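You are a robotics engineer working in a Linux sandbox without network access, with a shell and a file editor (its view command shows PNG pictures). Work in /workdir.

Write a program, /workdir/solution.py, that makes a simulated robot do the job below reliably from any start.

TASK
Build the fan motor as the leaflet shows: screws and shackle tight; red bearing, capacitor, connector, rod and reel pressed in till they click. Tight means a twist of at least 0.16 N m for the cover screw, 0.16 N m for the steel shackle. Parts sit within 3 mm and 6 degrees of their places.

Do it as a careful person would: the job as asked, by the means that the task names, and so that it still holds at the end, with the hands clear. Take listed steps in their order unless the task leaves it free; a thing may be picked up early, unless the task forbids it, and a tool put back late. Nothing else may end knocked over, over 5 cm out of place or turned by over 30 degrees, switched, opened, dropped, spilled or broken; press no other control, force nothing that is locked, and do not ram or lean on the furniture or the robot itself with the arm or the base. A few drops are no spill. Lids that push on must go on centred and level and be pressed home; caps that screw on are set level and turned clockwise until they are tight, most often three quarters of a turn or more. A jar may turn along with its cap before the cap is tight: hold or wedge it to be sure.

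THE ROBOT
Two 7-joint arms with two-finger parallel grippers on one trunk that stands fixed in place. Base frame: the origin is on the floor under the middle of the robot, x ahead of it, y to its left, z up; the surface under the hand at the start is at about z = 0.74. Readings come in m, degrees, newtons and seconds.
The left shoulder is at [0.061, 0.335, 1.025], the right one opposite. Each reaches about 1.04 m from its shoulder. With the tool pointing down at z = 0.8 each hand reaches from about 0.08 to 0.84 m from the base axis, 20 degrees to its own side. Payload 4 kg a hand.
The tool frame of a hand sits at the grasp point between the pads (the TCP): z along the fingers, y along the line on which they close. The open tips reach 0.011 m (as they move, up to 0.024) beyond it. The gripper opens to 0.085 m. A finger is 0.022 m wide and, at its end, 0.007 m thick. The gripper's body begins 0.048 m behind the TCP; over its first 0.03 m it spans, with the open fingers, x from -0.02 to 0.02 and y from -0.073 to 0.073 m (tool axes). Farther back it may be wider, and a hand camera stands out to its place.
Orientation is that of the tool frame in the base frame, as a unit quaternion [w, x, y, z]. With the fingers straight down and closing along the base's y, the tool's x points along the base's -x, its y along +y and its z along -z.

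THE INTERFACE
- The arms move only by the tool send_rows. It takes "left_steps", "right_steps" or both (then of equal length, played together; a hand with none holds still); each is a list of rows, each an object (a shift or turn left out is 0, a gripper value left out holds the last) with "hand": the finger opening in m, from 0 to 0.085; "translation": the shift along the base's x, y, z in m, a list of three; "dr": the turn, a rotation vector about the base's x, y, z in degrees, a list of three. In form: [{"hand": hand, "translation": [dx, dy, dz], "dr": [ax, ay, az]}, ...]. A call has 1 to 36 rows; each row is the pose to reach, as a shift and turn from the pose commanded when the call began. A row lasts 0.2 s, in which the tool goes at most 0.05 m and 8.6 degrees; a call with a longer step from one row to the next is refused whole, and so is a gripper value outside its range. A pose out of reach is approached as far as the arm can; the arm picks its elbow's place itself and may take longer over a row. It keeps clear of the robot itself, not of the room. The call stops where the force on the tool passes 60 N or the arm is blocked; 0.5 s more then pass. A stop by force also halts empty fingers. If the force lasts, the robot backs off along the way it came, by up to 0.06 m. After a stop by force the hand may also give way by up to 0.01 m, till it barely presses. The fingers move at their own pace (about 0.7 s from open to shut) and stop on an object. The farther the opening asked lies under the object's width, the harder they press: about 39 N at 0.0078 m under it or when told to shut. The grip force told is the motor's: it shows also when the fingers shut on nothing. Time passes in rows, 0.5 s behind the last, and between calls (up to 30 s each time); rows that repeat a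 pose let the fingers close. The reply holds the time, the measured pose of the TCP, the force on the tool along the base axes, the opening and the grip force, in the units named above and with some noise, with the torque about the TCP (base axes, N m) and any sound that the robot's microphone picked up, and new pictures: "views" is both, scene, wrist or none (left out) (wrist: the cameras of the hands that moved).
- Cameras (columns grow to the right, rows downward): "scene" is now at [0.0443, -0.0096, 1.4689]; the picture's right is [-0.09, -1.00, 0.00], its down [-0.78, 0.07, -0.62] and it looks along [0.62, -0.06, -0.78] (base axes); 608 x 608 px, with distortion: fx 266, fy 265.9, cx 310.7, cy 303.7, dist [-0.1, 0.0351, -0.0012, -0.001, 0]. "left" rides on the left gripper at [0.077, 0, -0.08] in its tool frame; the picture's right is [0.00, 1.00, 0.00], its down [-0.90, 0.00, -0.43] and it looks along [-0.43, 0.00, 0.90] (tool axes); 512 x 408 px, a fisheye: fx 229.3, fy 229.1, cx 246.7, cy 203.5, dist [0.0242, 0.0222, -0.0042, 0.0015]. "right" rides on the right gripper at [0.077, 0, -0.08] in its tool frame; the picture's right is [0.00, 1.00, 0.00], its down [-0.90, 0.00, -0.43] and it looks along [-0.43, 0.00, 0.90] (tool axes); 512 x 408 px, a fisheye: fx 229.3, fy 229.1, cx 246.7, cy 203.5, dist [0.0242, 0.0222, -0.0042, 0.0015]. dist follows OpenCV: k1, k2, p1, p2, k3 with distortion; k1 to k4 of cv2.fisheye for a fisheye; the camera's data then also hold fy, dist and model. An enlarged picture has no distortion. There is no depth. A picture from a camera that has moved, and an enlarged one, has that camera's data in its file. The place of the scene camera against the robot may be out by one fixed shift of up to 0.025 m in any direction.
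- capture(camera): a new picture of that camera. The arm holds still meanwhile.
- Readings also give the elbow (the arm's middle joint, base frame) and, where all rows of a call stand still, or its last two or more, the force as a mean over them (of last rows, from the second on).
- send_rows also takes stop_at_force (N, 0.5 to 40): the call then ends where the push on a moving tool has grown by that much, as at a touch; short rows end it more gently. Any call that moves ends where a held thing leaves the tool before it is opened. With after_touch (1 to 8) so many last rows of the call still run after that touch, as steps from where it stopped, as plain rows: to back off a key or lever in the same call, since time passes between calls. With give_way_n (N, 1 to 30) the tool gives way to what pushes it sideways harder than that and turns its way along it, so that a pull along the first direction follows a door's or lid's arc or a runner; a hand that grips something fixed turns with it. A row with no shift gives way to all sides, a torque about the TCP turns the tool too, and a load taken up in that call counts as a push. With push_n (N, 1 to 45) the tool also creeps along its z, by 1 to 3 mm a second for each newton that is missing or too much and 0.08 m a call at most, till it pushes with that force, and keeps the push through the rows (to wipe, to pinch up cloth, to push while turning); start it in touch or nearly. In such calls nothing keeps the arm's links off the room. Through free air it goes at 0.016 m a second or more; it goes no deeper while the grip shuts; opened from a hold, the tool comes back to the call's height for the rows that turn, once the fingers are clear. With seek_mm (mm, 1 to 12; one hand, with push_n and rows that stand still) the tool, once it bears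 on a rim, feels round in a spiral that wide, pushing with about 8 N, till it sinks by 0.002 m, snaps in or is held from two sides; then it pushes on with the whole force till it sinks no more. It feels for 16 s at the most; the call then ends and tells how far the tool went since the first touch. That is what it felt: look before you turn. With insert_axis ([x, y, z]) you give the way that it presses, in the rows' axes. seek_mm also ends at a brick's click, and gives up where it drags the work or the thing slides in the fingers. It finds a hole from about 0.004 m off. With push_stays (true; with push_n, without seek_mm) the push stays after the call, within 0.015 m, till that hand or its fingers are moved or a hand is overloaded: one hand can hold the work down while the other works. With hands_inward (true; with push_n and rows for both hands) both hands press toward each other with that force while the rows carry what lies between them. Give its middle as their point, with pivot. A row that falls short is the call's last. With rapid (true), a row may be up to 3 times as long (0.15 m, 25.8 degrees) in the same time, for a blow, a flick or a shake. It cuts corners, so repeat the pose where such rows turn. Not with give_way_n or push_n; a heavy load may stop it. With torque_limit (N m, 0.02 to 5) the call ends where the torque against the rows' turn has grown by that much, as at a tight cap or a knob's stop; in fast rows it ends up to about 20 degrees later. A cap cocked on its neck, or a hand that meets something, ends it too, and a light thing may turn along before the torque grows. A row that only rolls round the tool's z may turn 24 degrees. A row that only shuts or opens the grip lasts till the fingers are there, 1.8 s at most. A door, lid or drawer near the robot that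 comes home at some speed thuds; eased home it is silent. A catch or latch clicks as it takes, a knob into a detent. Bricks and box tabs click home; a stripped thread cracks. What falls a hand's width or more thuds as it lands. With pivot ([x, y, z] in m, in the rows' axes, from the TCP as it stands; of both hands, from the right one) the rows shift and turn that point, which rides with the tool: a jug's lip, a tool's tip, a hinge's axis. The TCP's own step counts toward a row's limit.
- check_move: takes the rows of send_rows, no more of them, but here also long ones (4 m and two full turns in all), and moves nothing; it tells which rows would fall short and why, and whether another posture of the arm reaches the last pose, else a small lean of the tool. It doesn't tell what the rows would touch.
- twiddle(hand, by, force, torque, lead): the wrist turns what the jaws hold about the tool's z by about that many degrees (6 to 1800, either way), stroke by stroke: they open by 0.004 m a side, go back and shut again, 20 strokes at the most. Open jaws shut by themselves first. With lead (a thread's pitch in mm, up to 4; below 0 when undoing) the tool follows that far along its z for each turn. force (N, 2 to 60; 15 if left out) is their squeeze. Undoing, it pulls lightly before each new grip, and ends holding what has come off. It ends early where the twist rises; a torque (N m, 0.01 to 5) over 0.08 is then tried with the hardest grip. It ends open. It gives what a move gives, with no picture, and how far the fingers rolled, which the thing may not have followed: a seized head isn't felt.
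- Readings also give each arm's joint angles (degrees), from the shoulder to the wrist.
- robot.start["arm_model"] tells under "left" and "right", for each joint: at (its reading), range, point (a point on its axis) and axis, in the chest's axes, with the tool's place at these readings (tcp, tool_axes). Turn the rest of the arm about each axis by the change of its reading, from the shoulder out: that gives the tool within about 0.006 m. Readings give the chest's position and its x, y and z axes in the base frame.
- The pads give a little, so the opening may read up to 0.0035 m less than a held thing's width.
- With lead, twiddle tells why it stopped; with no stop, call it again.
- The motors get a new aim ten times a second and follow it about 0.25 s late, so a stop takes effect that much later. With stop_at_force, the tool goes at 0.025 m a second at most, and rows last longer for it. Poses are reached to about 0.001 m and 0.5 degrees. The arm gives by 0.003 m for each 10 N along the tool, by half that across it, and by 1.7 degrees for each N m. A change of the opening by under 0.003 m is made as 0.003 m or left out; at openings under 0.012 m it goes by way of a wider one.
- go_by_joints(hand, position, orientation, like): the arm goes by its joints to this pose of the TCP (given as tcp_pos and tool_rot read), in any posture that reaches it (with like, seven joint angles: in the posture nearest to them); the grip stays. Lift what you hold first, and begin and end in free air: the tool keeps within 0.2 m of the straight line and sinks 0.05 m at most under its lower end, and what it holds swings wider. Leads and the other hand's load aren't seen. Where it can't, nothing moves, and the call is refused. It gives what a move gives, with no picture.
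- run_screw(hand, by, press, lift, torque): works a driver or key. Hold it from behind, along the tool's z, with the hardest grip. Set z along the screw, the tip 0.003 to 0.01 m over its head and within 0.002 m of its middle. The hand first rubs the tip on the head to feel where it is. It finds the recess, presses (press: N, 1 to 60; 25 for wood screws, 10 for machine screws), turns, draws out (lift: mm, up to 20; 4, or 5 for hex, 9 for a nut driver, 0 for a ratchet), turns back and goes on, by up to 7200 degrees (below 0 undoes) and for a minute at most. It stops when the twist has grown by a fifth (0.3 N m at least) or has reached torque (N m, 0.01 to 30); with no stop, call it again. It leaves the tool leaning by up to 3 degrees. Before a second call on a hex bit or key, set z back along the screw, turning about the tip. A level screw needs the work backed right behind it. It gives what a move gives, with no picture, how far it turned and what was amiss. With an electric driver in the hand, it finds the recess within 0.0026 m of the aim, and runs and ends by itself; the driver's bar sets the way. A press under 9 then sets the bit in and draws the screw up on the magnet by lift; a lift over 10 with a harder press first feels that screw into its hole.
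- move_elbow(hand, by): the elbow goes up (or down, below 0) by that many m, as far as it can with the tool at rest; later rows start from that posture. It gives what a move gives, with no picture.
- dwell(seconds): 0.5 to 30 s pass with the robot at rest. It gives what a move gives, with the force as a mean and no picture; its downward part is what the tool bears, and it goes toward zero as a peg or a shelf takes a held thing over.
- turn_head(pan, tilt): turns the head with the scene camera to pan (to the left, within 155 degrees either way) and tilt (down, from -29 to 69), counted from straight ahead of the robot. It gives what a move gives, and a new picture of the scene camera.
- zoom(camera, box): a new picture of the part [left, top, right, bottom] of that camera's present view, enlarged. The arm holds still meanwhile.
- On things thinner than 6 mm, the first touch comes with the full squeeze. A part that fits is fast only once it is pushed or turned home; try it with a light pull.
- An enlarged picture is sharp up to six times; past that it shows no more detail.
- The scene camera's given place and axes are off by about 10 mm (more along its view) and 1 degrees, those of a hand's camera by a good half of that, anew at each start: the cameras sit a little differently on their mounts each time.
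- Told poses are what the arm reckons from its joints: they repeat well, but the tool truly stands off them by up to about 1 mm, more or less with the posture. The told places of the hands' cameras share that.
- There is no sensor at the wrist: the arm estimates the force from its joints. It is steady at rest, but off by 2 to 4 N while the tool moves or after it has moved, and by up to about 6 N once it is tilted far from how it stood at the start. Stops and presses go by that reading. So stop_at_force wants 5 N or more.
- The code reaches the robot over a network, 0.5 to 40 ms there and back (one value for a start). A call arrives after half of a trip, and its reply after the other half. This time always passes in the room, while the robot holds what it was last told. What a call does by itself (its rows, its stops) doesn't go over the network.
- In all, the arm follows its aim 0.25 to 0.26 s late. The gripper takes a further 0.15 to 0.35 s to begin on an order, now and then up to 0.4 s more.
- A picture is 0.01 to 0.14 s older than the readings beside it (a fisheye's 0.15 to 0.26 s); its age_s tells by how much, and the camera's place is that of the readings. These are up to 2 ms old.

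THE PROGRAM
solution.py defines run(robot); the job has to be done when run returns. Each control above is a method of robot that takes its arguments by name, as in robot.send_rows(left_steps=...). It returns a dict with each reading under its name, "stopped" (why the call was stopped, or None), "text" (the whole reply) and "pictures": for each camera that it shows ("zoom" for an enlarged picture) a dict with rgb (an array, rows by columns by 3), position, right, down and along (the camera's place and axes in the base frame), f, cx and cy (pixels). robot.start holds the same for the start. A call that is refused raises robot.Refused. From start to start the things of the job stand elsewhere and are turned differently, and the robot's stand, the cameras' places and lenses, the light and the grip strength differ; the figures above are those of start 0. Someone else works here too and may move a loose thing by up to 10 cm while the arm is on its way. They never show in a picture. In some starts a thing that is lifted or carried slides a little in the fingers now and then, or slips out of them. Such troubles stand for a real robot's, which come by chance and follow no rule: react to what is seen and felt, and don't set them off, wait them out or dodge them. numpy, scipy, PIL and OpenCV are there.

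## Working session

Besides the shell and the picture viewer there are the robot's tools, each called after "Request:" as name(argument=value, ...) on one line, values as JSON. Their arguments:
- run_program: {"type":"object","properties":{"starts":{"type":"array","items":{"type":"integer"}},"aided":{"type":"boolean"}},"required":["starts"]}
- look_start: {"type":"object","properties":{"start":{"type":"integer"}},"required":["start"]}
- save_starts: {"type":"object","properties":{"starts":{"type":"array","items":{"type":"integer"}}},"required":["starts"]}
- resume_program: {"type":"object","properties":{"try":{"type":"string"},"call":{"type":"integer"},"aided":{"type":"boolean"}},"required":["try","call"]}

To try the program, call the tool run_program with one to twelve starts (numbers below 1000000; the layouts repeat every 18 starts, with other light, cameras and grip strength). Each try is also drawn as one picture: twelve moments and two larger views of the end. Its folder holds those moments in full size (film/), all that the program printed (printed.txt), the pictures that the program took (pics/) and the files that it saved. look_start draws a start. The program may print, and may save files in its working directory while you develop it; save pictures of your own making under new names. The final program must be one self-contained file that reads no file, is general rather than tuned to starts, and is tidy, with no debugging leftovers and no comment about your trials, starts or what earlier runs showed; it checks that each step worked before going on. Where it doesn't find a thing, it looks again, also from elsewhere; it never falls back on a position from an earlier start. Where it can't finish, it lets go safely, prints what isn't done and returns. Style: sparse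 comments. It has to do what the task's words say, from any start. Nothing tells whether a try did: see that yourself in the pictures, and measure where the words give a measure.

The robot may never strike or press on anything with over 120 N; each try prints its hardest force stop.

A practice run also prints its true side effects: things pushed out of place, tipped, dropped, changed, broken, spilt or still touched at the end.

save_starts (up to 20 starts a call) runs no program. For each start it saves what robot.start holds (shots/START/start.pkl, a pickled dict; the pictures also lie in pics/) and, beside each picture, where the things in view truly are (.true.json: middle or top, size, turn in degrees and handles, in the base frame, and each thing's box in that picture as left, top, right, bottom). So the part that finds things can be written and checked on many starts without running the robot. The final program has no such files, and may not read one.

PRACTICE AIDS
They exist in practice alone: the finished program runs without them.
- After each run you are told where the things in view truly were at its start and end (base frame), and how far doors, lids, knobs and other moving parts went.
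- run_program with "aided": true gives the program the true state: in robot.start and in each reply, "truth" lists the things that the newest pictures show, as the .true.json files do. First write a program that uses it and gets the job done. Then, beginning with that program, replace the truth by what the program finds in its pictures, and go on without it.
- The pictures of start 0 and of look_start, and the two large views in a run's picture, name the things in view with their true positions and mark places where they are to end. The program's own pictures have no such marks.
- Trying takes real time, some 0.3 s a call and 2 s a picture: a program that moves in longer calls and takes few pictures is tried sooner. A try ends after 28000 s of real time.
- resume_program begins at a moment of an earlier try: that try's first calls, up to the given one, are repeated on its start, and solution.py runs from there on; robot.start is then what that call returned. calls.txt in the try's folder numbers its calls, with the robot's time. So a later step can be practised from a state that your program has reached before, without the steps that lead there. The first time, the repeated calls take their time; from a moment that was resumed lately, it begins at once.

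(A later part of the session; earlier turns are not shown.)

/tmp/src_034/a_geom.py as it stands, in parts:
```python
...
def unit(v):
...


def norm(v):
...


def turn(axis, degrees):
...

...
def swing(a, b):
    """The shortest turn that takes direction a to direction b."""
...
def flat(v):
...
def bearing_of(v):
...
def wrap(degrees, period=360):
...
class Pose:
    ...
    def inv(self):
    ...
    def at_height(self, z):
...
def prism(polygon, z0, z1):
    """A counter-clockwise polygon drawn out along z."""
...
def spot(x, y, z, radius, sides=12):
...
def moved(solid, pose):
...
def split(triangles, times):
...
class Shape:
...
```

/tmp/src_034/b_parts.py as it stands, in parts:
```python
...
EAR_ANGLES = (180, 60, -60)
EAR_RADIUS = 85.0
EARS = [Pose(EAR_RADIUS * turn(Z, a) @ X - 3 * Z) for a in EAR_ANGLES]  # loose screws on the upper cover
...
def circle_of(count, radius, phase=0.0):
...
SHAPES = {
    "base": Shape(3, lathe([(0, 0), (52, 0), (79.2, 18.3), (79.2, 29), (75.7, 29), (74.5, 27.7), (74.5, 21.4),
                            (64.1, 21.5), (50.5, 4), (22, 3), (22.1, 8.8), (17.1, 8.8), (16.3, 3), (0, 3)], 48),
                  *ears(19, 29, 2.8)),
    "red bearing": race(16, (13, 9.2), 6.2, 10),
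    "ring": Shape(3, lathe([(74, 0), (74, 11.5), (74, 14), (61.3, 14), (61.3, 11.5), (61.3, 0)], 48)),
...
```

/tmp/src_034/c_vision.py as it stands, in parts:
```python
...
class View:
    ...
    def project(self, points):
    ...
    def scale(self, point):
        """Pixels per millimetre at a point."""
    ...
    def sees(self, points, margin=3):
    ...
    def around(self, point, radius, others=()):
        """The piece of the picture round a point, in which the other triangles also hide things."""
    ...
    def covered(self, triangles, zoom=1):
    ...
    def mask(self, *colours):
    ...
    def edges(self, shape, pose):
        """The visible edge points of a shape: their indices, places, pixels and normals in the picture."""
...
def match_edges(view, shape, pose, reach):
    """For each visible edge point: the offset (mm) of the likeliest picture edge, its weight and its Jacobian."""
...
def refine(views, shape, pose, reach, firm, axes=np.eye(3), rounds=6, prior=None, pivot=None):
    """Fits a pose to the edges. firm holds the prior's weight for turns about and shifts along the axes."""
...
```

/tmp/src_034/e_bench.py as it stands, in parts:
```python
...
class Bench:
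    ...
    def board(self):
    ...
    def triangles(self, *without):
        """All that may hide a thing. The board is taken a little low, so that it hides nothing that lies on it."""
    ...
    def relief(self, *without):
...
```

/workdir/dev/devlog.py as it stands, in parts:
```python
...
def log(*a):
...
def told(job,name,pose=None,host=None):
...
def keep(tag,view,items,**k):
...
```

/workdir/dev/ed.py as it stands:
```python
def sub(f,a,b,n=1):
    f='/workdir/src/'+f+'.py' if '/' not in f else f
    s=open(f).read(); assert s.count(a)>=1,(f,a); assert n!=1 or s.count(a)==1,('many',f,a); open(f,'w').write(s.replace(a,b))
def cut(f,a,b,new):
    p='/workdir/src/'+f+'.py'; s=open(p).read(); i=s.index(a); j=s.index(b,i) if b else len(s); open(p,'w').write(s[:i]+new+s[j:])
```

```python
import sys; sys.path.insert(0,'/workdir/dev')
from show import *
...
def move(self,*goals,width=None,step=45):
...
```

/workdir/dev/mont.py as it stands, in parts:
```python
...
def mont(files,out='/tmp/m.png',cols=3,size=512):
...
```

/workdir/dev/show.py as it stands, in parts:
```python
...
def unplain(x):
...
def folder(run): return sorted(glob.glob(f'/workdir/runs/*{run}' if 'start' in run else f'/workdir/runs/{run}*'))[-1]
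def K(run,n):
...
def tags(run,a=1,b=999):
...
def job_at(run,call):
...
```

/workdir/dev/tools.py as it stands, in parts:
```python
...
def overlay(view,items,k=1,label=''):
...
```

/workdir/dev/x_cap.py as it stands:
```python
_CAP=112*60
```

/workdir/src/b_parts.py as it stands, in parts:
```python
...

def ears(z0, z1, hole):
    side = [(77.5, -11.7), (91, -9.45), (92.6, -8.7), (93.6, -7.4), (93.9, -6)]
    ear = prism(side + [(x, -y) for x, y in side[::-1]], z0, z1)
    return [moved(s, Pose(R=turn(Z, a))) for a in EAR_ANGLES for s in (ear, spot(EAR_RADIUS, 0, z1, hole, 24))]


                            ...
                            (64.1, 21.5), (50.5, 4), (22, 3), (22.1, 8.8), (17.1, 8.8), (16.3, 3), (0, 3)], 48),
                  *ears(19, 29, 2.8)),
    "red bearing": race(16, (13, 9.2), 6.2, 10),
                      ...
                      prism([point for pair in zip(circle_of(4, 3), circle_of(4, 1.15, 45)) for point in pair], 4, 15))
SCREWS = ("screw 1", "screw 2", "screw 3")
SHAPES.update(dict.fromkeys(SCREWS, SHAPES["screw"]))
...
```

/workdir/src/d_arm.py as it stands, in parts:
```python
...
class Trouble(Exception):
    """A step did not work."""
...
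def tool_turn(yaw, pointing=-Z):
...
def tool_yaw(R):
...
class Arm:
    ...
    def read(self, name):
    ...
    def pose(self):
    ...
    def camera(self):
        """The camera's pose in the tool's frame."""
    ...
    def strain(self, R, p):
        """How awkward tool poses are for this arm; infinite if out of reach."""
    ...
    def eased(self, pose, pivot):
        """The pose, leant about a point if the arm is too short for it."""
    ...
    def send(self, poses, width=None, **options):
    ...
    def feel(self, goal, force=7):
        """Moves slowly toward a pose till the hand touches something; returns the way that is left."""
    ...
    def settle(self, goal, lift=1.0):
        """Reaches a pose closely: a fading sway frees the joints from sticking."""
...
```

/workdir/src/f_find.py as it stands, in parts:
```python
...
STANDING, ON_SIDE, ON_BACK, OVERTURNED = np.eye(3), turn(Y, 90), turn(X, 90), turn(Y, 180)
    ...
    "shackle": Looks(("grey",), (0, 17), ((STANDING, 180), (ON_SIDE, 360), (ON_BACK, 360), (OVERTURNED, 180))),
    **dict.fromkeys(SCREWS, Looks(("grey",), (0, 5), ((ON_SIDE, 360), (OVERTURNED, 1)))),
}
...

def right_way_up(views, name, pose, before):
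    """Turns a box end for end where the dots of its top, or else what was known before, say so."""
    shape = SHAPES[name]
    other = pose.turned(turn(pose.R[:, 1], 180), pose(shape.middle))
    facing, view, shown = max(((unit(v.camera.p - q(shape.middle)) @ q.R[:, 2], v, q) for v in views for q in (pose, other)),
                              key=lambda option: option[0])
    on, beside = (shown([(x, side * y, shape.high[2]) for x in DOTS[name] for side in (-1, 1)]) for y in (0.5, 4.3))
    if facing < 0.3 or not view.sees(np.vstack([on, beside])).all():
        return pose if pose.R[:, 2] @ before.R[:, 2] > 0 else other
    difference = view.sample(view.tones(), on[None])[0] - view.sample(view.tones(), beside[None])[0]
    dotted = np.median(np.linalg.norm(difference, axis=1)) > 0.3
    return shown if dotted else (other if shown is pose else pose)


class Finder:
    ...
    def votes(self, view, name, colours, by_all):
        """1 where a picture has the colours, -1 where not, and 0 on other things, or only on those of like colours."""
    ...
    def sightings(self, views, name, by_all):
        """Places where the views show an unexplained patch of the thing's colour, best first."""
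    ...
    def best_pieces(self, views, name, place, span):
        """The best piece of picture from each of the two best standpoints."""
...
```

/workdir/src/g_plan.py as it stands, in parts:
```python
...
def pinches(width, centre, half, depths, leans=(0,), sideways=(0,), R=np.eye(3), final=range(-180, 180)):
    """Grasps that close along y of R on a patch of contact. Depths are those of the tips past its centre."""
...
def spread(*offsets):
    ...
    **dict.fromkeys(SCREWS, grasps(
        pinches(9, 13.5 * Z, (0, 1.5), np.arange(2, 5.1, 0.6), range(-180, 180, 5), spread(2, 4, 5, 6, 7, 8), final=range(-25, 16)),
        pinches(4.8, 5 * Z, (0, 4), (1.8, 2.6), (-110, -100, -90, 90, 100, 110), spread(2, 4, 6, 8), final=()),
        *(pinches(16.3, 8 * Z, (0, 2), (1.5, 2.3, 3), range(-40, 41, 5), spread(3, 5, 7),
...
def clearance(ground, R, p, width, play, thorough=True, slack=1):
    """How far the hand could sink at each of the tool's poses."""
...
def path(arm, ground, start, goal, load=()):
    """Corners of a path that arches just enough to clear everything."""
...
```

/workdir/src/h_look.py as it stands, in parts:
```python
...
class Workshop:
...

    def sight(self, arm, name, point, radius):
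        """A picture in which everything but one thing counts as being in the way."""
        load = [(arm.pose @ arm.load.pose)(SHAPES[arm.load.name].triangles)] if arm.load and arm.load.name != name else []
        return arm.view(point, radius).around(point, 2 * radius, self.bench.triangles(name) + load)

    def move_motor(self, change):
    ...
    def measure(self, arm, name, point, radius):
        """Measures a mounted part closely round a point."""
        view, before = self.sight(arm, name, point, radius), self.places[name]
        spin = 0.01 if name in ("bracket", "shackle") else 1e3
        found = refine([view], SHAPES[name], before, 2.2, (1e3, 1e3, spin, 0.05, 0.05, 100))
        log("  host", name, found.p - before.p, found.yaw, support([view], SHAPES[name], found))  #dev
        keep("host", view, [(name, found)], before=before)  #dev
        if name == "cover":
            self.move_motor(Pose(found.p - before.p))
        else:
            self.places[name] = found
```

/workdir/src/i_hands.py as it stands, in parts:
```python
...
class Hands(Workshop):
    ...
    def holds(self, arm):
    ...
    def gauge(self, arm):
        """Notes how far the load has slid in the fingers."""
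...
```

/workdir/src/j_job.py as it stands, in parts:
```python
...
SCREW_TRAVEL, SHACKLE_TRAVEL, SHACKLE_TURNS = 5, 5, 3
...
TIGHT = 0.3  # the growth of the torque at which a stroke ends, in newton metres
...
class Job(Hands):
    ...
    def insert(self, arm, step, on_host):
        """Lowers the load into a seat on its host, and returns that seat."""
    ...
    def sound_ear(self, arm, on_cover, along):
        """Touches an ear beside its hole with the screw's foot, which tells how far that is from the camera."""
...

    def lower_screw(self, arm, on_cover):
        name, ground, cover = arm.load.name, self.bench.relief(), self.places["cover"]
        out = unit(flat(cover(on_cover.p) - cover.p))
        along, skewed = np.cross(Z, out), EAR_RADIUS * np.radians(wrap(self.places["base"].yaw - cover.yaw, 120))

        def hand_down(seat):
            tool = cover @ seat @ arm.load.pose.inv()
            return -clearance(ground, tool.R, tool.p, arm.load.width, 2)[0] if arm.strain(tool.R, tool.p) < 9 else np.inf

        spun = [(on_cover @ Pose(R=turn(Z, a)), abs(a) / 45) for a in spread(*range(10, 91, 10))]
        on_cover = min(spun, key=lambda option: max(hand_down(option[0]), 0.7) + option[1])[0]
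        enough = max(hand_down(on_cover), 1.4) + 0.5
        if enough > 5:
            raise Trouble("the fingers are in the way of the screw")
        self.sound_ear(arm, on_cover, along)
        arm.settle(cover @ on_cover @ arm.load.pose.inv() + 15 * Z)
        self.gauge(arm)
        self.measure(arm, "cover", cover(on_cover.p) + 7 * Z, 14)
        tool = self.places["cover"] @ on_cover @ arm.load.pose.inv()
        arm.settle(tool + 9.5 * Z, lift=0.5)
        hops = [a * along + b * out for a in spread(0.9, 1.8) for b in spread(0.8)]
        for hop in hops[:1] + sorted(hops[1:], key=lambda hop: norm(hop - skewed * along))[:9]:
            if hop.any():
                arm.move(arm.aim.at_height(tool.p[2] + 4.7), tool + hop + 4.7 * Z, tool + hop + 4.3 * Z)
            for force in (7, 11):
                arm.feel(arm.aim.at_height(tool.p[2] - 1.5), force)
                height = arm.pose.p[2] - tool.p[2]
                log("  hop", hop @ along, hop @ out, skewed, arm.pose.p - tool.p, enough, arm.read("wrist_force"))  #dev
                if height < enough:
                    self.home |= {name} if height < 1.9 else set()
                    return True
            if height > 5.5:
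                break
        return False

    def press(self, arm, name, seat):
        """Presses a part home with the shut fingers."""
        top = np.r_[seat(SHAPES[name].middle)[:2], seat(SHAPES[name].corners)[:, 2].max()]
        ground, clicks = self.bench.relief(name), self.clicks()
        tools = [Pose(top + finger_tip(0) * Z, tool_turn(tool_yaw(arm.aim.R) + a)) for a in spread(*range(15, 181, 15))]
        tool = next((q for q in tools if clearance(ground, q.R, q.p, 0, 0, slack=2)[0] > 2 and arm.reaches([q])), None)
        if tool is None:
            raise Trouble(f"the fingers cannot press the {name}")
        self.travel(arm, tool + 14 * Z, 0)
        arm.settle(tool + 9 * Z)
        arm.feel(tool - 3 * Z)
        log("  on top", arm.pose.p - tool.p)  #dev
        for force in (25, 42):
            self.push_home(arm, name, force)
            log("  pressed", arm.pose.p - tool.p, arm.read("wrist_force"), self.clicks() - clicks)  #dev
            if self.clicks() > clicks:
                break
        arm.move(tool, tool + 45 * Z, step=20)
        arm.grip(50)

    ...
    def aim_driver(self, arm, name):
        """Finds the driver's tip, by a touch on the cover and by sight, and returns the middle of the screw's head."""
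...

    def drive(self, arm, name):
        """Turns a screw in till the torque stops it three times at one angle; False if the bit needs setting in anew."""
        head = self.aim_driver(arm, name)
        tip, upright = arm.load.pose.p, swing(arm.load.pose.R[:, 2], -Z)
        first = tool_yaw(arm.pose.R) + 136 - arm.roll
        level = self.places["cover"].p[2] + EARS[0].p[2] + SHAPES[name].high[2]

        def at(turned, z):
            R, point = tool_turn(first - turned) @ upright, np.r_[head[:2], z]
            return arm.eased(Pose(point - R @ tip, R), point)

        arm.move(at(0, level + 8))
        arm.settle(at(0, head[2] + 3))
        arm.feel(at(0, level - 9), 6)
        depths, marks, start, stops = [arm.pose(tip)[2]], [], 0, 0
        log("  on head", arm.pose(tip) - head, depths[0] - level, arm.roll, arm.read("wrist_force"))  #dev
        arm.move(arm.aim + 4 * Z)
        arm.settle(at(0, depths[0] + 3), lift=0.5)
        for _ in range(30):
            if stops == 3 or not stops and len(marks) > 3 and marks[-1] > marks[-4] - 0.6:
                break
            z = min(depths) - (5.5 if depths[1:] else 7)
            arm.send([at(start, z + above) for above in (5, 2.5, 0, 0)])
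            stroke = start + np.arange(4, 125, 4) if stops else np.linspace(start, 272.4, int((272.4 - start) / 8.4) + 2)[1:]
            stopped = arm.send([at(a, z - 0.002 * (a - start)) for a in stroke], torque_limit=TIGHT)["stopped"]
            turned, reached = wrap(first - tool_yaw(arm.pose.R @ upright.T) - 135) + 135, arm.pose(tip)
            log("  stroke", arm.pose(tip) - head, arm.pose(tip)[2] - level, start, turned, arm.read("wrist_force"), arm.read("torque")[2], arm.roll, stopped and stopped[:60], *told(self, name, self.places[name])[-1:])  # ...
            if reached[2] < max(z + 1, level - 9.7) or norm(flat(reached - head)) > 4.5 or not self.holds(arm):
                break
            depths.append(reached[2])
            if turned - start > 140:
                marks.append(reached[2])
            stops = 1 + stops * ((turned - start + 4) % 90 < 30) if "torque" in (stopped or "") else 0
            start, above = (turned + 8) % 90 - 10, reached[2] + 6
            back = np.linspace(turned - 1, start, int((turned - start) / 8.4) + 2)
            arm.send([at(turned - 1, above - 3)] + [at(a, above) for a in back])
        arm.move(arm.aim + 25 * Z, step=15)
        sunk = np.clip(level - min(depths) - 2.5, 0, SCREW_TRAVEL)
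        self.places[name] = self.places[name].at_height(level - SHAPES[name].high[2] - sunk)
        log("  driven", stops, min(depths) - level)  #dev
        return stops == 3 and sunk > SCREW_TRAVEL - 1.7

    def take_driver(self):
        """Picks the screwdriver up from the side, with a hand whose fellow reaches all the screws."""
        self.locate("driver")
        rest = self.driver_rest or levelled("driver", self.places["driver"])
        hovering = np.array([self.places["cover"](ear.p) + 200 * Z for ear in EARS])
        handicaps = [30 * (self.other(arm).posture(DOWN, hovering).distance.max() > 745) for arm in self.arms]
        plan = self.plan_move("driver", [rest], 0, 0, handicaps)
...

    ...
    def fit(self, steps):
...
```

```bash
cd /workdir; cp -r src /tmp/src_041; cat > /tmp/ed1.py <<'E'
import sys; sys.path.insert(0,'/workdir/dev')
from ed import *
sub('b_parts','''def ears(z0, z1, hole):
    side = [(77.5, -11.7), (91, -9.45), (92.6, -8.7), (93.6, -7.4), (93.9, -6)]
    ear = prism(side + [(x, -y) for x, y in side[::-1]], z0, z1)
    return [moved(s, Pose(R=turn(Z, a))) for a in EAR_ANGLES for s in (ear, spot(EAR_RADIUS, 0, z1, hole, 24))]
''','''def ear(z0, z1, hole):
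    side = [(-7.5, -11.7), (6, -9.45), (7.6, -8.7), (8.6, -7.4), (8.9, -6)]
    return prism(side + [(x, -y) for x, y in side[::-1]], z0, z1), spot(0, 0, z1, hole, 24)


def ears(*measures):
    return [moved(solid, Pose(R=turn(Z, a)) @ Pose(EAR_RADIUS * X)) for a in EAR_ANGLES for solid in ear(*measures)]
''')
sub('b_parts','*ears(19, 29, 2.8)','*ears(17, 29, 2.8)')
sub('b_parts','''SCREWS = ("screw 1"''','''SHAPES["lower ear"] = Shape(0.8, *ear(-12, 0, 2.8))
SCREWS = ("screw 1"''')
sub('f_find','((ON_SIDE, 360), (OVERTURNED, 1)))),','((ON_SIDE, 360), (OVERTURNED, 1), (STANDING, 1)))),')
sub('f_find','''def right_way_up(''','''def ear_offset(view, upper):
    """How far an ear of the lower cover stands off the one above it, whose own edges are left out."""
    shape = SHAPES["lower ear"]
    view.blockers = np.concatenate([view.blockers, upper(shape.triangles * (1.07, 1.06, 0.4) + 4.4 * Z)])

    def merit(pose):
        _, offsets, weights, _, _ = match_edges(view, shape, pose, 0.3)
        return weights @ np.exp(-(offsets / 0.3) ** 2) - 0.25 * view.edges(shape, pose)[4].sum() - 0.3 * norm(pose.p - upper.p)

    starts = [upper @ Pose((out, along, 0)) for along in spread(2, 4, 6, 8) for out in spread(2.2)]
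    fits = [refine([view], shape, start, 1.2, (1e3, 1e3, 1, 0.02, 0.02, 100), rounds=4) for start in starts]
    return flat(max(fits, key=merit).p - upper.p)


def right_way_up(''')
sub('g_plan','''        pinches(9, 13.5 * Z, (0, 1.5), np.arange(2, 5.1, 0.6), range(-180, 180, 5), spread(2, 4, 5, 6, 7, 8), final=range(-25, 16)),
''','''        *(pinches(9, 13.5 * Z, (0, 1.5), depths, range(-180, 180, 5), spread(2, 4, 5, 6, 7, 8), final=range(-25, upto))
          for depths, upto in (((2.2,), 16), ((2.6, 3.2, 3.8, 4.4, 5), -9))),
''')
sub('h_look','''        if name == "cover":
            self.move_motor(Pose(found.p - before.p))
        else:
            self.places[name] = found''','''        if name == "cover":
            self.move_motor(Pose(found.p - before.p))
        else:
            self.places[name] = found
        return view''')
cut('j_job','''    def lower_screw(self''','''    def press(self''','''    def lower_screw(self, arm, on_cover):
        """Sets a screw in the upper cover's hole, and draws that cover along till the screw finds the lower hole."""
        name, ground, cover = arm.load.name, self.bench.relief(), self.places["cover"]
        out = unit(flat(cover(on_cover.p) - cover.p))

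        def hand_down(seat):
            tool = cover @ seat @ arm.load.pose.inv()
            return -clearance(ground, tool.R, tool.p, arm.load.width, 2, slack=0)[0] if arm.strain(tool.R, tool.p) < 9 else np.inf

        spun = [(on_cover @ Pose(R=turn(Z, a)), abs(a) / 45) for a in spread(*range(10, 91, 10))]
        on_cover = min(spun, key=lambda option: max(hand_down(option[0]), 0.7) + option[1])[0]
        enough = max(hand_down(on_cover), 1.4) + 0.5
        if enough > 5:
            raise Trouble("the fingers are in the way of the screw")
        self.sound_ear(arm, on_cover, np.cross(Z, out))
        arm.settle(cover @ on_cover @ arm.load.pose.inv() + 15 * Z)
        self.gauge(arm)
        view = self.measure(arm, "cover", cover(on_cover.p) + 4 * Z, 17)
        seat = self.places["cover"] @ on_cover
        tool, ear_top = seat @ arm.load.pose.inv(), Pose(seat.p + 3 * Z, turn(Z, bearing_of(out)))
        offset = ear_offset(self.sight(arm, "base", ear_top.p, 17, view), ear_top)
        log("  ears", ear_top.R.T @ offset)  #dev
        entry = tool + offset * 0.4 / max(norm(offset), 0.4)
        arm.settle(entry + 9.5 * Z, lift=0.5)
        if all(arm.feel(entry + 4.4 * Z, force) > 1.2 for force in (7, 11)):
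            log("  missed", arm.pose.p - tool.p)  #dev
            return False
        for hop in [(0, 0), *circle_of(6, 1.2, bearing_of(out)), *circle_of(6, 2.2, bearing_of(out) + 30)]:
            over = tool + offset + np.r_[hop, 4.5]
            arm.move(arm.aim.at_height(over.p[2]), over, step=2)
            for force in (7, 11):
                arm.feel(arm.aim.at_height(tool.p[2] - 1.5), force)
                height = arm.pose.p[2] - tool.p[2]
                log("  hop", ear_top.R.T @ np.r_[hop, 0], ear_top.R.T @ (arm.pose.p - tool.p), enough, arm.read("wrist_force"))  #dev
                if height < enough:
                    self.home |= {name} if height < 1.9 else set()
                    return True
            if height > 5.5:
                break
        return False

''')
sub('h_look','''    def sight(self, arm, name, point, radius):
        """A picture in which everything but one thing counts as being in the way."""
        load = [(arm.pose @ arm.load.pose)(SHAPES[arm.load.name].triangles)] if arm.load and arm.load.name != name else []
        return arm.view(point, radius).around(point, 2 * radius, self.bench.triangles(name) + load)
''','''    def sight(self, arm, name, point, radius):
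        """A picture in which everything but one thing counts as being in the way."""
        load = [(arm.pose @ arm.load.pose)(SHAPES[arm.load.name].triangles)] if arm.load and arm.load.name != name else []
        return arm.view(point, radius).around(point, 2 * radius, self.bench.triangles(name) + load)
''')
sub('h_look','''        else:
            self.places[name] = found
        return view''','''        else:
            self.places[name] = found''')
sub('j_job','''        view = self.measure(arm, "cover", cover(on_cover.p) + 4 * Z, 17)
''','''        self.measure(arm, "cover", cover(on_cover.p) + 7 * Z, 14)
''')
sub('j_job','''        offset = ear_offset(self.sight(arm, "base", ear_top.p, 17, view), ear_top)
''','''        view = self.sight(arm, "base", ear_top.p - 3 * Z, 19)
        offset = ear_offset(view, ear_top)
        keep("ear", view, [("lower ear", ear_top + offset)])  #dev
''')
cut('j_job','''    def drive(self''','''    def take_driver(self''','''    def drive(self, arm, name):
        """Turns a screw in till the torque stops it three times in a row; False if the bit needs setting in anew."""
        head = self.aim_driver(arm, name)
        tip, upright = arm.load.pose.p, swing(arm.load.pose.R[:, 2], -Z)
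        first = tool_yaw(arm.pose.R) + 136 - arm.roll
        level = self.places["cover"].p[2] + EARS[0].p[2] + SHAPES[name].high[2]

        def at(turned, depth):
            R, point = tool_turn(first - turned) @ upright, np.r_[head[:2], level - depth]
            return arm.eased(Pose(point - R @ tip, R), point)

        def stroke(angles, pressed):
            """Presses the bit in and turns it; returns whether the torque stopped it, and at which angle it stands."""
            arm.send([at(angles[0], pressed - above) for above in (5, 2.5, 0, 0)])
            rows = [at(a, pressed + 0.002 * (a - angles[0])) for a in angles[1:]]
            stopped = arm.send(rows, torque_limit=TIGHT)["stopped"]
            log("  stroke", arm.pose(tip) - head, arm.pose(tip)[2] - level, angles[0], wrap(first - tool_yaw(arm.pose.R @ upright.T) - 135) + 135, arm.read("wrist_force"), arm.read("torque")[2], stopped and stopped[:20], *told(self, name, self.places[name])[-1:])  #dev
            return "torque" in (stopped or ""), wrap(first - tool_yaw(arm.pose.R @ upright.T) - 135) + 135

        arm.move(at(0, -8))
        arm.settle(at(0, level - head[2] - 3))
        arm.feel(at(0, 9), 6)
        depths, gains, start, tight = [level - arm.pose(tip)[2]], [], 0, False
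        sunk = max(depths[0] - 2.8, 0)
        log("  on head", arm.pose(tip) - head, -depths[0], arm.roll, arm.read("wrist_force"))  #dev
        arm.move(arm.aim + 4 * Z)
        arm.settle(at(0, depths[0] - 3), lift=0.5)
        for _ in range(16):
            pressed = max(depths[-2:]) + (5.5 if depths[1:] else 7)
            stopped, turned = stroke(np.linspace(start, 272.4, int((272.4 - start) / 8.4) + 2), pressed)
            depth, aside = level - arm.pose(tip)[2], norm(flat(arm.pose(tip) - head))
            if depth > min(pressed - 1, 9.7) or aside > 4.5 or not self.holds(arm):
                break
            gain = np.clip(depth - depths[-1], 0, 0.9)
            sunk, gains = max(sunk + gain, depth - 2.8), gains + [gain] * bool(turned - start > 140)
            depths.append(depth)
            for confirmed in range(2 * stopped):
                stopped, turned = stroke(np.arange(turned - 4, min(turned + 45, 308), 4), max(depths[-2:]) + 5.5)
                tight = stopped and confirmed > 0
                if not stopped:
                    break
            if tight or not stopped and len(gains) > 3 and sum(gains[-3:]) < 0.6:
                break
            start, drawn = (turned + 8) % 90 - 10, depth - 6
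            back = np.linspace(turned - 1, start, int((turned - start) / 8.4) + 2)
            arm.send([at(turned - 1, drawn + 3)] + [at(a, drawn) for a in back[-35:]])
        arm.move(arm.aim + 25 * Z, step=15)
        self.places[name] = self.places[name].at_height(level - SHAPES[name].high[2] - min(sunk, SCREW_TRAVEL))
        log("  driven", tight, sunk)  #dev
        return tight and sunk > SCREW_TRAVEL - 1.7

''')
E
python3 /tmp/ed1.py; python3 dev/lint.py | grep -v "unused local"; grep -n "def spread" src/*.py; cat dev/resume.py | head -50
```

```text
unused globals ['_START', 'by']
unused methods []
unknown self attrs set()
src/g_plan.py:26:def spread(*offsets):
def _unplain(x):
    if isinstance(x,(tuple,list)) and len(x)==3 and isinstance(x[0],str) and x[0]=='P': return Pose(x[1],x[2])
    if isinstance(x,dict): return {k:_unplain(v) for k,v in x.items()}
    if isinstance(x,list): return [_unplain(v) for v in x]
    return x
def restore(job,d,robot=None):
    d=_unplain(d); readings=dict(d['readings']); job.arms=[]
    for a in d['arms']:
        arm=Arm.__new__(Arm); vars(arm).update(a,robot=robot,readings=readings); arm.load=arm.load and Load(*arm.load); job.arms.append(arm)
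    job.failed=defaultdict(list); job.refused=defaultdict(list); job.driver_rest=job.driver_grasp=None; vars(job).update(d['job']); job.failed=defaultdict(list,job.failed); job.refused=defaultdict(list,job.refused); job.searches=Counter(job.searches); job.presses=Counter(job.presses); job.bench=Bench(d['places']['board']); job.bench.places.update(d['places']); job.bench.backdrop=d['floor']
    job.views=[]; job.finder,job.places=Finder(job.bench),job.bench.places
    return d
if '_SAVED' in globals():
    import base64,zlib
    _mount=Job.mount; Job.mount=lambda self,step: step.name in self.mounted or _mount(self,step)
    _tighten=Job.drive_screws; Job.drive_screws=lambda self: not self.untight or _tighten(self)
    def _init(self,robot): self._robot=robot
    def _begin(self):
        robot=vars(self).pop('_robot'); _STATE.update(restore(self,pickle.loads(zlib.decompress(base64.b64decode(_SAVED))),robot)['state'])
    Job.__init__=_init; Job.begin=_begin
```

```bash
cd /workdir; python3 - <<'E'
import sys; sys.path.insert(0,'/workdir/dev')
from ed import *
sub('j_job','for a in back[-35:]])','for a in back])')
E
awk '/== tight/{p=1} p' runs/041_start85/log.txt | grep -E "sounded|tip|driven|on head|==|TROUBLE|motor|plan" | awk '{$2=""; print}' | sed -E 's/\[ +/[/g; s/ +\]/]/g' | tr -s ' ' | cut -c1-110 | head -44; grep -E "found screw|sought screw 3|study screw 3" runs/041_start78/log.txt | cut -c1-150 | head -20
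```

```text
770s k118 == tightening the screws
785s k120 plan driver left True [np.int64(0), np.int64(0)] [0. -0.1 -1.]
838s k124 sounded [-0. -0. -0.4] [-1.3 -0.6 1.]
838s k124 tip [1.8 3.7 179.3]
840s k125 motor [-1.8 0.3 -0.] -0.23 1.23
855s k127 on head [0.7 0.7 -1.6] -1.62 130.90 [-1.2 0.6 2.2]
916s k127 driven 0 -3.32
924s k127 sounded [-0.1 -0.2 -10.3] [-1. -0.1 0.3]
925s k127 tip [-2.6 -2.2 169.]
926s k128 motor [1.9 -0.2 -0.] 0.32 1.08
939s k130 on head [1.5 1.3 6.1] 5.32 123.70 [0.4 0.7 1.3]
1013s k130 driven 0 3.32
1019s k130 sounded [-0.1 -0.1 10.2] [-1.3 0. 0.1]
1020s k130 tip [-6.5 -0.3 179.1]
1022s k131 motor [2.3 -1.2 0.] -0.77 1.20
1032s k133 on head [0.5 1. -4.8] -4.76 125.30 [-1.9 0.2 1.7]
1075s k133 driven 1 -8.36
1080s k133 sounded [0. 0. -1.1] [-1. -0.9 0.]
1080s k133 tip [-14. -0.1 177.6]
1081s k134 motor [-2.7 2. -0.] -0.64 1.20
1092s k136 on head [-0.1 0.9 -1.6] -6.64 126.50 [-2.1 0. 4.5]
1169s k136 driven 1 -9.11
1174s k136 sounded [0. 0. -0.2] [0.3 -0.1 0.6]
1175s k136 tip [-14.9 -0. 177.3]
1176s k137 motor [3.3 -3.6 -0.] -3.27 1.02
1184s k139 on head [-0.7 -1.4 0.2] 0.24 126.40 [-2. 0.1 0.1]
1206s k139 driven 1 -0.15
1209s k139 sounded [0.1 0. -0.7] [-1.2 0.4 0.3]
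1210s k139 tip [-20. -0.2 176.2]
1211s k140 motor [-0.4 -0.1 -0.] 0.03 1.02
1220s k142 on head [-0.2 -0.5 0.4] 0.42 127.60 [-1.8 -0.2 1.2]
1250s k142 driven 0 -0.37
1260s k142 sounded [-0. -0. 0.4] [-1.4 0. 1.3]
1261s k142 tip [-23.2 1.5 176.2]
1262s k143 motor [0.3 1.2 -0.] 0.34 1.06
1276s k145 on head [-0.4 -0.3 -0.5] -0.47 130.50 [-2.6 -0.2 0.4]
1309s k145 driven 0 -1.66
1318s k145 sounded [0. -0. -0.2] [-0.6 0. 0.]
1318s k145 tip [-26.4 2.1 175.6]
1320s k146 motor [-0.3 -1. -0.] 0.52 1.04
1332s k148 on head [-0.2 0.8 -1.1] -1.10 126.90 [-1.1 0.2 0.2]
1361s k148 driven 0 -1.99
1371s k148 sounded [0. -0. -0.2] [-1.5 -0.5 0.6]
1372s k148 tip [-29.8 2.4 174.8]
122s c99 k21 found screw 1 0.67 [ 445.7 -297.4  760.4] t0 err [1.7 2.6 0.4] T t0 y-90.0 z752
122s c99 k21 found screw 2 0.66 [ 445.4 -333.4  760.4] t0 err [1.4 1.6 0.4] T t0 y-90.0 z752
122s c99 k21 found screw 3 0.36 none
1746s c1386 k244 found screw 3 0.36 none
1746s c1386 k244 sought screw 3 1 0.36 True 0.36 none
1746s c1386 k244 sought screw 3 1 0.36 False 0.36 none
1746s c1386 k244 sought screw 3 1 0.18 True 0.28 [ 716.4 -202.8  744. ] t80 err [178.4 -47.8 -45. ] T t2 y46.0 z781
1781s c1391 k244 study screw 3 False [ 716.4 -202.8  744. ] t80 err [178.4 -47.8 -45. ] T t2 y46.0 z781
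1781s c1391 k246 sought screw 3 1 0.18 True 0.28 [784.7  99.3 744. ] t80 err [280.7 -38.7 -12. ] T t77 y-6.0 z748
1801s c1399 k246 study screw 3 False [784.7  99.3 744. ] t80 err [280.7 -38.7 -12. ] T t77 y-6.0 z748
1801s c1399 k248 sought screw 3 1 0.18 False 0.35 [654.4 333.1 828.4] t118 err [150.4 195.1  43.4] T t77 y-6.0 z778
1814s c1404 k248 study screw 3 False [654.4 333.1 828.4] t118 err [150.4 195.1  43.4] T t77 y-6.0 z778
1846s c1445 k270 found screw 3 0.36 none
1846s c1445 k270 sought screw 3 2 0.36 True 0.36 none
1846s c1445 k270 sought screw 3 2 0.36 False 0.43 [633.2 328.8 806.1] t165 err [129.2 190.8  21.1] T t77 y-6.0 z778
1884s c1451 k270 study screw 3 False [633.2 328.8 806.1] t165 err [129.2 190.8  21.1] T t77 y-6.0 z778
1884s c1451 k272 sought screw 3 2 0.18 True 0.29 [ 719.1 -322.4  745.8] t98 err [213.1 -94.4 -14.2] T t1 y74.0 z752
1900s c1457 k272 study screw 3 False [ 719.1 -322.4  745.8] t98 err [213.1 -94.4 -14.2] T t1 y74.0 z752
1900s c1457 k274 sought screw 3 2 0.18 True 0.29 [ 714.8 -194.7  744. ] t80 err [176.8 -39.7 -45. ] T t2 y46.0 z781
1912s c1463 k274 study screw 3 False [ 714.8 -194.7  744. ] t80 err [176.8 -39.7 -45. ] T t2 y46.0 z781
```

```bash
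cd /workdir; cat > /tmp/s3.py <<'E'
import sys; sys.path.insert(0,'/workdir/dev')
from show import *
run='041_start78'
last=None
for f in sorted(glob.glob(f'{folder(run)}/s*.pkl')):
    d=pickle.load(open(f,'rb')); T=[np.round(np.array(t['centre'])*1000).astype(int).tolist() for t in d['state']['truth'] if 'screw' in t['name'] and 'driver' not in t['name']]
    T=[t for t in T if t[0]<400]
    if T!=last: print(f[-8:-4],T)
    last=T
P=np.array([351,-145,743.]); ims=[]
for n,tag in tags(run,1,21)+tags(run,223,270):
    if tag!='over': continue
    e=K(run,n); v=e['v']; px=v.project(P)
    if (px>10).all() and (px<v.size-10).all():
        pc=v.around(P,40); ims.append(overlay(pc,[],300/max(pc.size),f'{n} {np.round(v.camera.p-P).astype(int)}'))
mont(ims[:12],cols=4,size=300); print(len(ims))
E
python3 /tmp/s3.py
```

```text
0099 [[351, -145, 743]]
38
```

View /tmp/m.png

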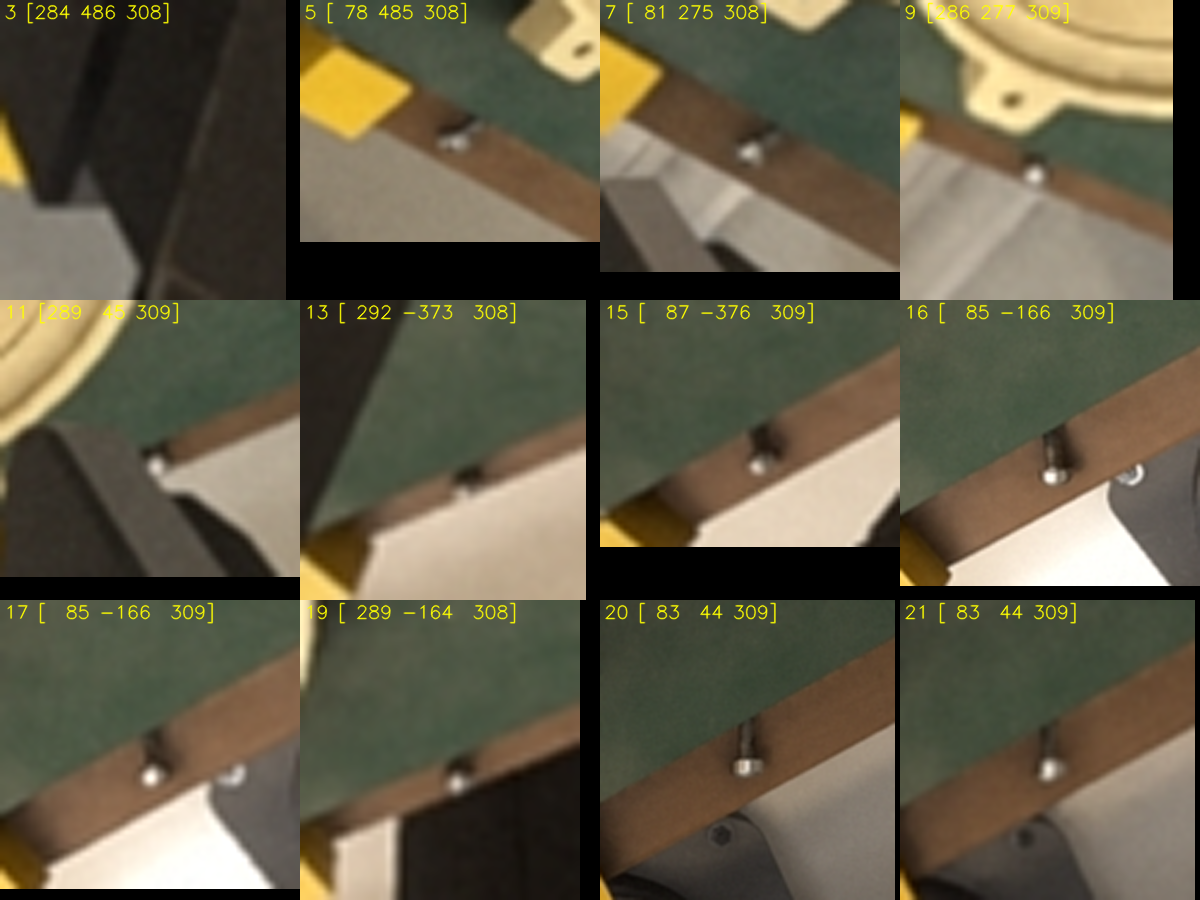

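```bash
cd /workdir; python3 dev/build.py dev dev/x_cap.py; cat > /tmp/s4.py <<'E'
import sys; sys.path.insert(0,'/workdir/dev')
from show import *
run='041_start78'; job=job_at(run,99); P=np.array([351,-145,743.])
print(job.bench.board.p, job.bench.backdrop[0][...,0].max()-job.bench.board.p[0])
views=[K(run,n)['v'] for n,t in tags(run,1,21) if t=='over']
F=job.finder; ims=[]
for n in (16,17,20,21):
    v=K(run,n)['v']; votes=F.votes(v,'screw 3',('grey',),True)
    pc=v.around(P,30); lo=(v.centre-pc.centre).astype(int); w=votes[lo[1]:lo[1]+pc.size[1],lo[0]:lo[0]+pc.size[0]]
    g=pc.mask('grey'); fl=pc.covered(job.bench.backdrop[0])
    im=np.dstack([w>0,g,fl]).astype(np.uint8)*255
    ims+= [cv2.resize(pc.rgb,(250,250)),cv2.resize(im,(250,250),interpolation=0)]
mont(ims,cols=4,size=250)
S=F.sightings(views,'screw 3',True); print(len(S),[(i,np.round(p)) for i,p in enumerate(S) if norm(flat(p-P))<20])
pieces=F.best_pieces(views,'screw 3',P,8); sc,q=F.fit(pieces,'screw 3',P,8); print(sc,q.p,q.tilt)
E
python3 /tmp/s4.py
```

```text
2535 lines
[520.34 -90.14 752.33] -183.8126243109242
178 [(66, array([ 349., -143.,  745.])), (117, array([ 356., -149.,  745.]))]
0.28788064600938856 [ 361.07 -147.9   742.6 ] 79.51687834355334
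```

View /tmp/m.png

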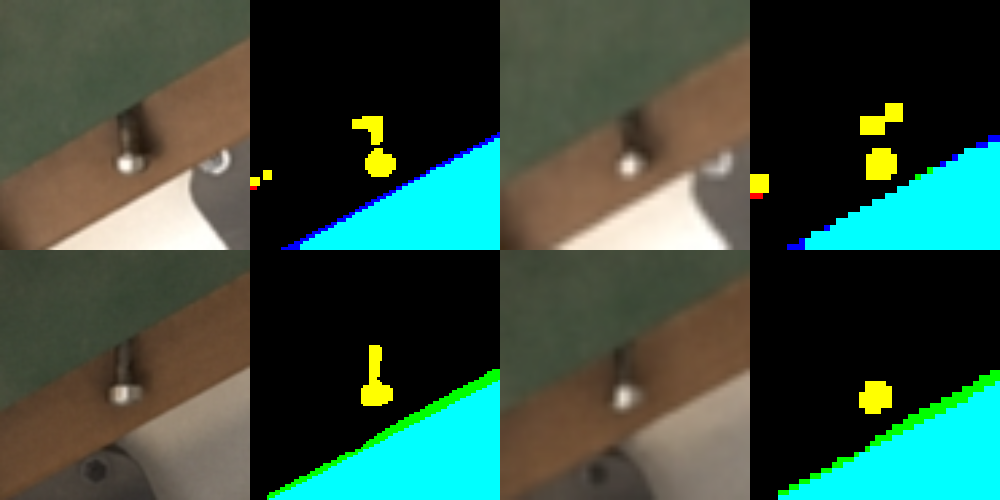

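```bash
cd /workdir; cat > /tmp/s5.py <<'E'
import sys; sys.path.insert(0,'/workdir/dev')
from show import *
run='041_start78'; job=job_at(run,99); P=np.array([351,-145,743.])
views=[K(run,n)['v'] for n,t in tags(run,1,21) if t=='over']
F=job.finder; ims=[]
S=F.sightings(views,'screw 3',True)
for i,p in list(enumerate(S))[:70:3]:
    pcs=[v for v in views if v.sees(p[None]).all()]
    if not pcs: continue
    v=max(pcs,key=lambda v:v.scale(p)*unit(v.camera.p-p)[2]**3); pc=v.around(p,30)
    ims.append(overlay(pc,[],200/max(pc.size),f'{i} {np.round(p[:2]-job.bench.board.p[:2]).astype(int)}'))
mont(ims,cols=6,size=200)
E
python3 /tmp/s5.py
```

```text
(no output)
```

View /tmp/m.png

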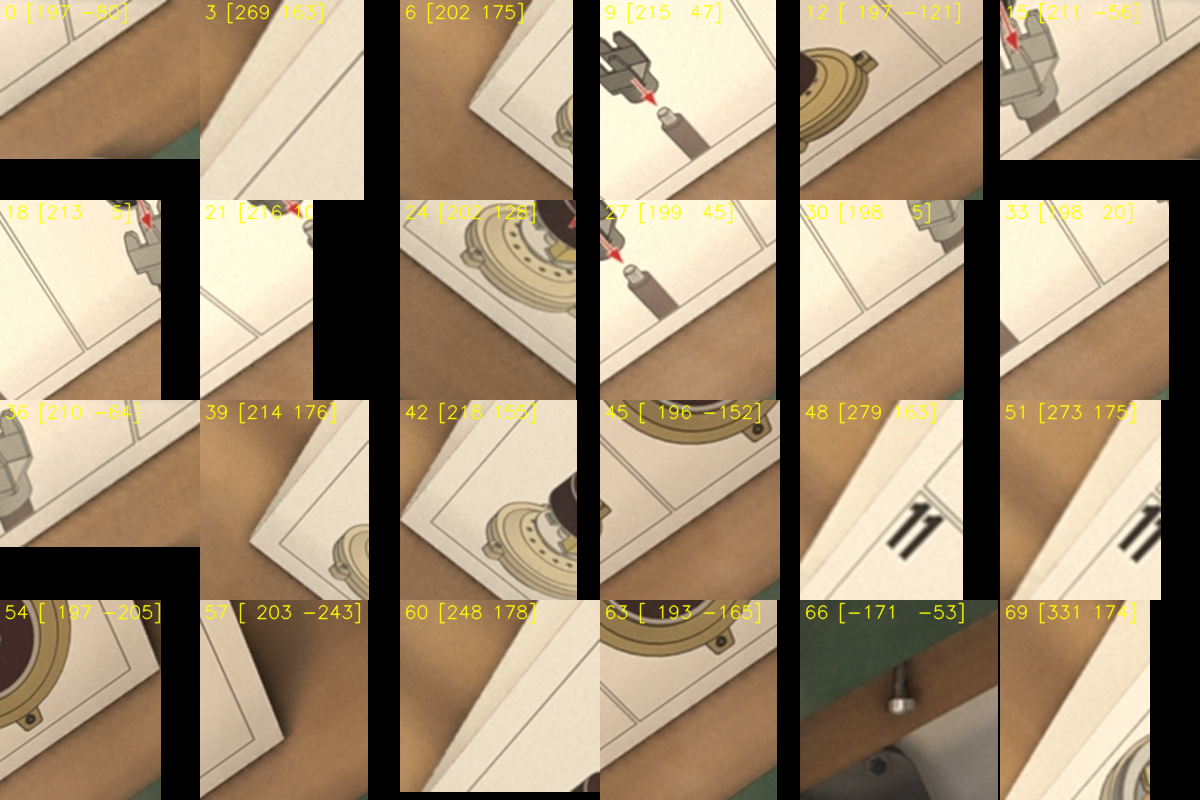

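```bash
cd /workdir; cat > /tmp/s6.py <<'E'
import sys; sys.path.insert(0,'/workdir/dev')
from show import *
for f in sorted(glob.glob('/workdir/runs/0[34][341]_start*')):
    run=f.split('/')[-1]; s=sorted(glob.glob(f+'/s*.pkl'))
    if not s: continue
    d=unplain(pickle.load(open(s[0],'rb'))); L=d['places']['leaflet']; b=d['places']['board']
    T=[t for t in d['state']['truth'] if 'leaf' in t['name'] or 'instruc' in t['name']]
    line=[l for l in open(f+'/log.txt') if ' leaflet ' in l][0].split('leaflet')[1].strip()
    print(run[-2:],line,'->',np.round(L.p-b.p)[:2],round(L.yaw,1),[(np.round(np.array(t['centre'])*1000-b.p)[:2],t.get('yaw')) for t in T[:1]])
E
python3 /tmp/s6.py | sed -E 's/\[ +/[/g; s/array//' | tr -s ' '; python3 dev/show.py 2 500 041_start78 1
```

```text
10 [228. -67. -12.1] -4.75 0.36 -> [219. -63.] -6.3 []
t2 [244.6 23.1 -12.1] -10.07 0.58 -> [231. 27.] -9.8 []
t3 [254.5 -42.4 -13.3] 19.09 0.15 -> [238. -43.] 15.7 []
t7 [235.3 70. -11.1] 7.07 0.37 -> [229. 73.] 5.4 []
37 [238.1 -34.4 -12.3] 9.17 0.35 -> [229. -30.] 7.6 []
39 [249.2 -48.6 -11.7] 15.72 0.52 -> [237. -45.] 15.9 []
40 [228.3 32. -12.4] 9.85 0.34 -> [219. 34.] 7.5 []
41 [229.4 6.6 -12.1] -0.34 0.41 -> [225. 9.] -1.3 []
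42 [217.2 -28.3 -12.3] -1.83 0.40 -> [194. -28.] -1.0 []
44 [227.2 -14.4 -12.1] 1.04 0.37 -> [221. -18.] 1.5 [(([318., -17.]), -89.0)]
45 [204.4 -112.9 -11.1] -1.18 0.21 -> [219. -127.] 4.1 [(([312., -117.]), -86.0)]
46 [227.9 -68.2 -13.1] -4.26 0.39 -> [219. -63.] -6.1 []
47 [229.3 -45.3 -12.2] -5.63 0.47 -> [215. -43.] -5.8 []
48 [208.4 23.8 -12.2] 4.28 0.33 -> [199. 25.] 2.7 []
49 [235.3 -25.5 -11.5] 10.75 0.60 -> [227. -19.] 10.2 []
54 [228.3 -20. -11.8] -1.18 0.47 -> [204. -17.] -1.5 []
55 [230.9 -28. -12.2] 7.00 0.46 -> [228. -33.] 7.5 []
56 [239.1 25.1 -12.2] -7.56 0.30 -> [231. 30.] -9.8 []
58 [227.2 35.9 -12.3] 9.58 0.24 -> [220. 35.] 6.8 []
59 [233.5 4.1 -12. ] -0.10 0.40 -> [224. 5.] -2.0 []
61 [244.9 74.4 -12. ] 8.50 0.23 -> [229. 72.] 5.4 []
62 [228.6 -18.3 -11.9] 1.67 0.35 -> [223. -16.] 1.2 []
66 [205.7 26. -11.7] 5.17 0.33 -> [199. 27.] 2.5 []
68 [241.2 -17.6 -11.9] 5.98 0.41 -> [234. -12.] 3.8 []
69 [229.2 -59. -12.3] 1.74 0.46 -> [226. -60.] 1.4 [(([320., -60.]), -89.0)]
70 [231.9 64.6 -13.9] -1.22 0.43 -> [223. 71.] -2.8 [(([318., 64.]), -93.0)]
71 [239.1 -7.6 -12. ] -3.76 0.45 -> [235. -6.] -3.4 []
72 [220.6 -20.9 -12.2] 0.12 0.37 -> [204. -19.] -1.5 []
73 [231.1 -30.1 -12. ] 7.18 0.47 -> [229. -30.] 7.6 []
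74 [233. 27.9 -11.9] -9.99 0.44 -> [230. 29.] -9.7 []
75 [239.7 -33.4 -12.3] 15.41 0.39 -> [238. -44.] 15.7 []
76 [221. 33.5 -12.1] 6.47 0.48 -> [218. 34.] 7.3 []
78 [230.2 -56.8 -11.5] -1.19 0.38 -> [221. -57.] -2.1 []
80 [229.9 -22.5 -11.9] 5.69 0.32 -> [223. -18.] 1.2 [(([317., -17.]), -89.0)]
81 [222.5 -122.9 -13.5] 4.02 0.44 -> [219. -124.] 4.0 []
82 [227.9 -67.7 -13.2] -4.13 0.38 -> [219. -63.] -6.3 []
83 [229.6 -44.4 -12.3] -5.30 0.45 -> [214. -43.] -5.4 []
84 [207. 16.7 -12.4] 3.31 0.35 -> [198. 26.] 2.5 []
85 [230.9 -18.3 -12.2] 9.92 0.43 -> [228. -18.] 10.0 [(([322., -3.]), -80.0)]
```

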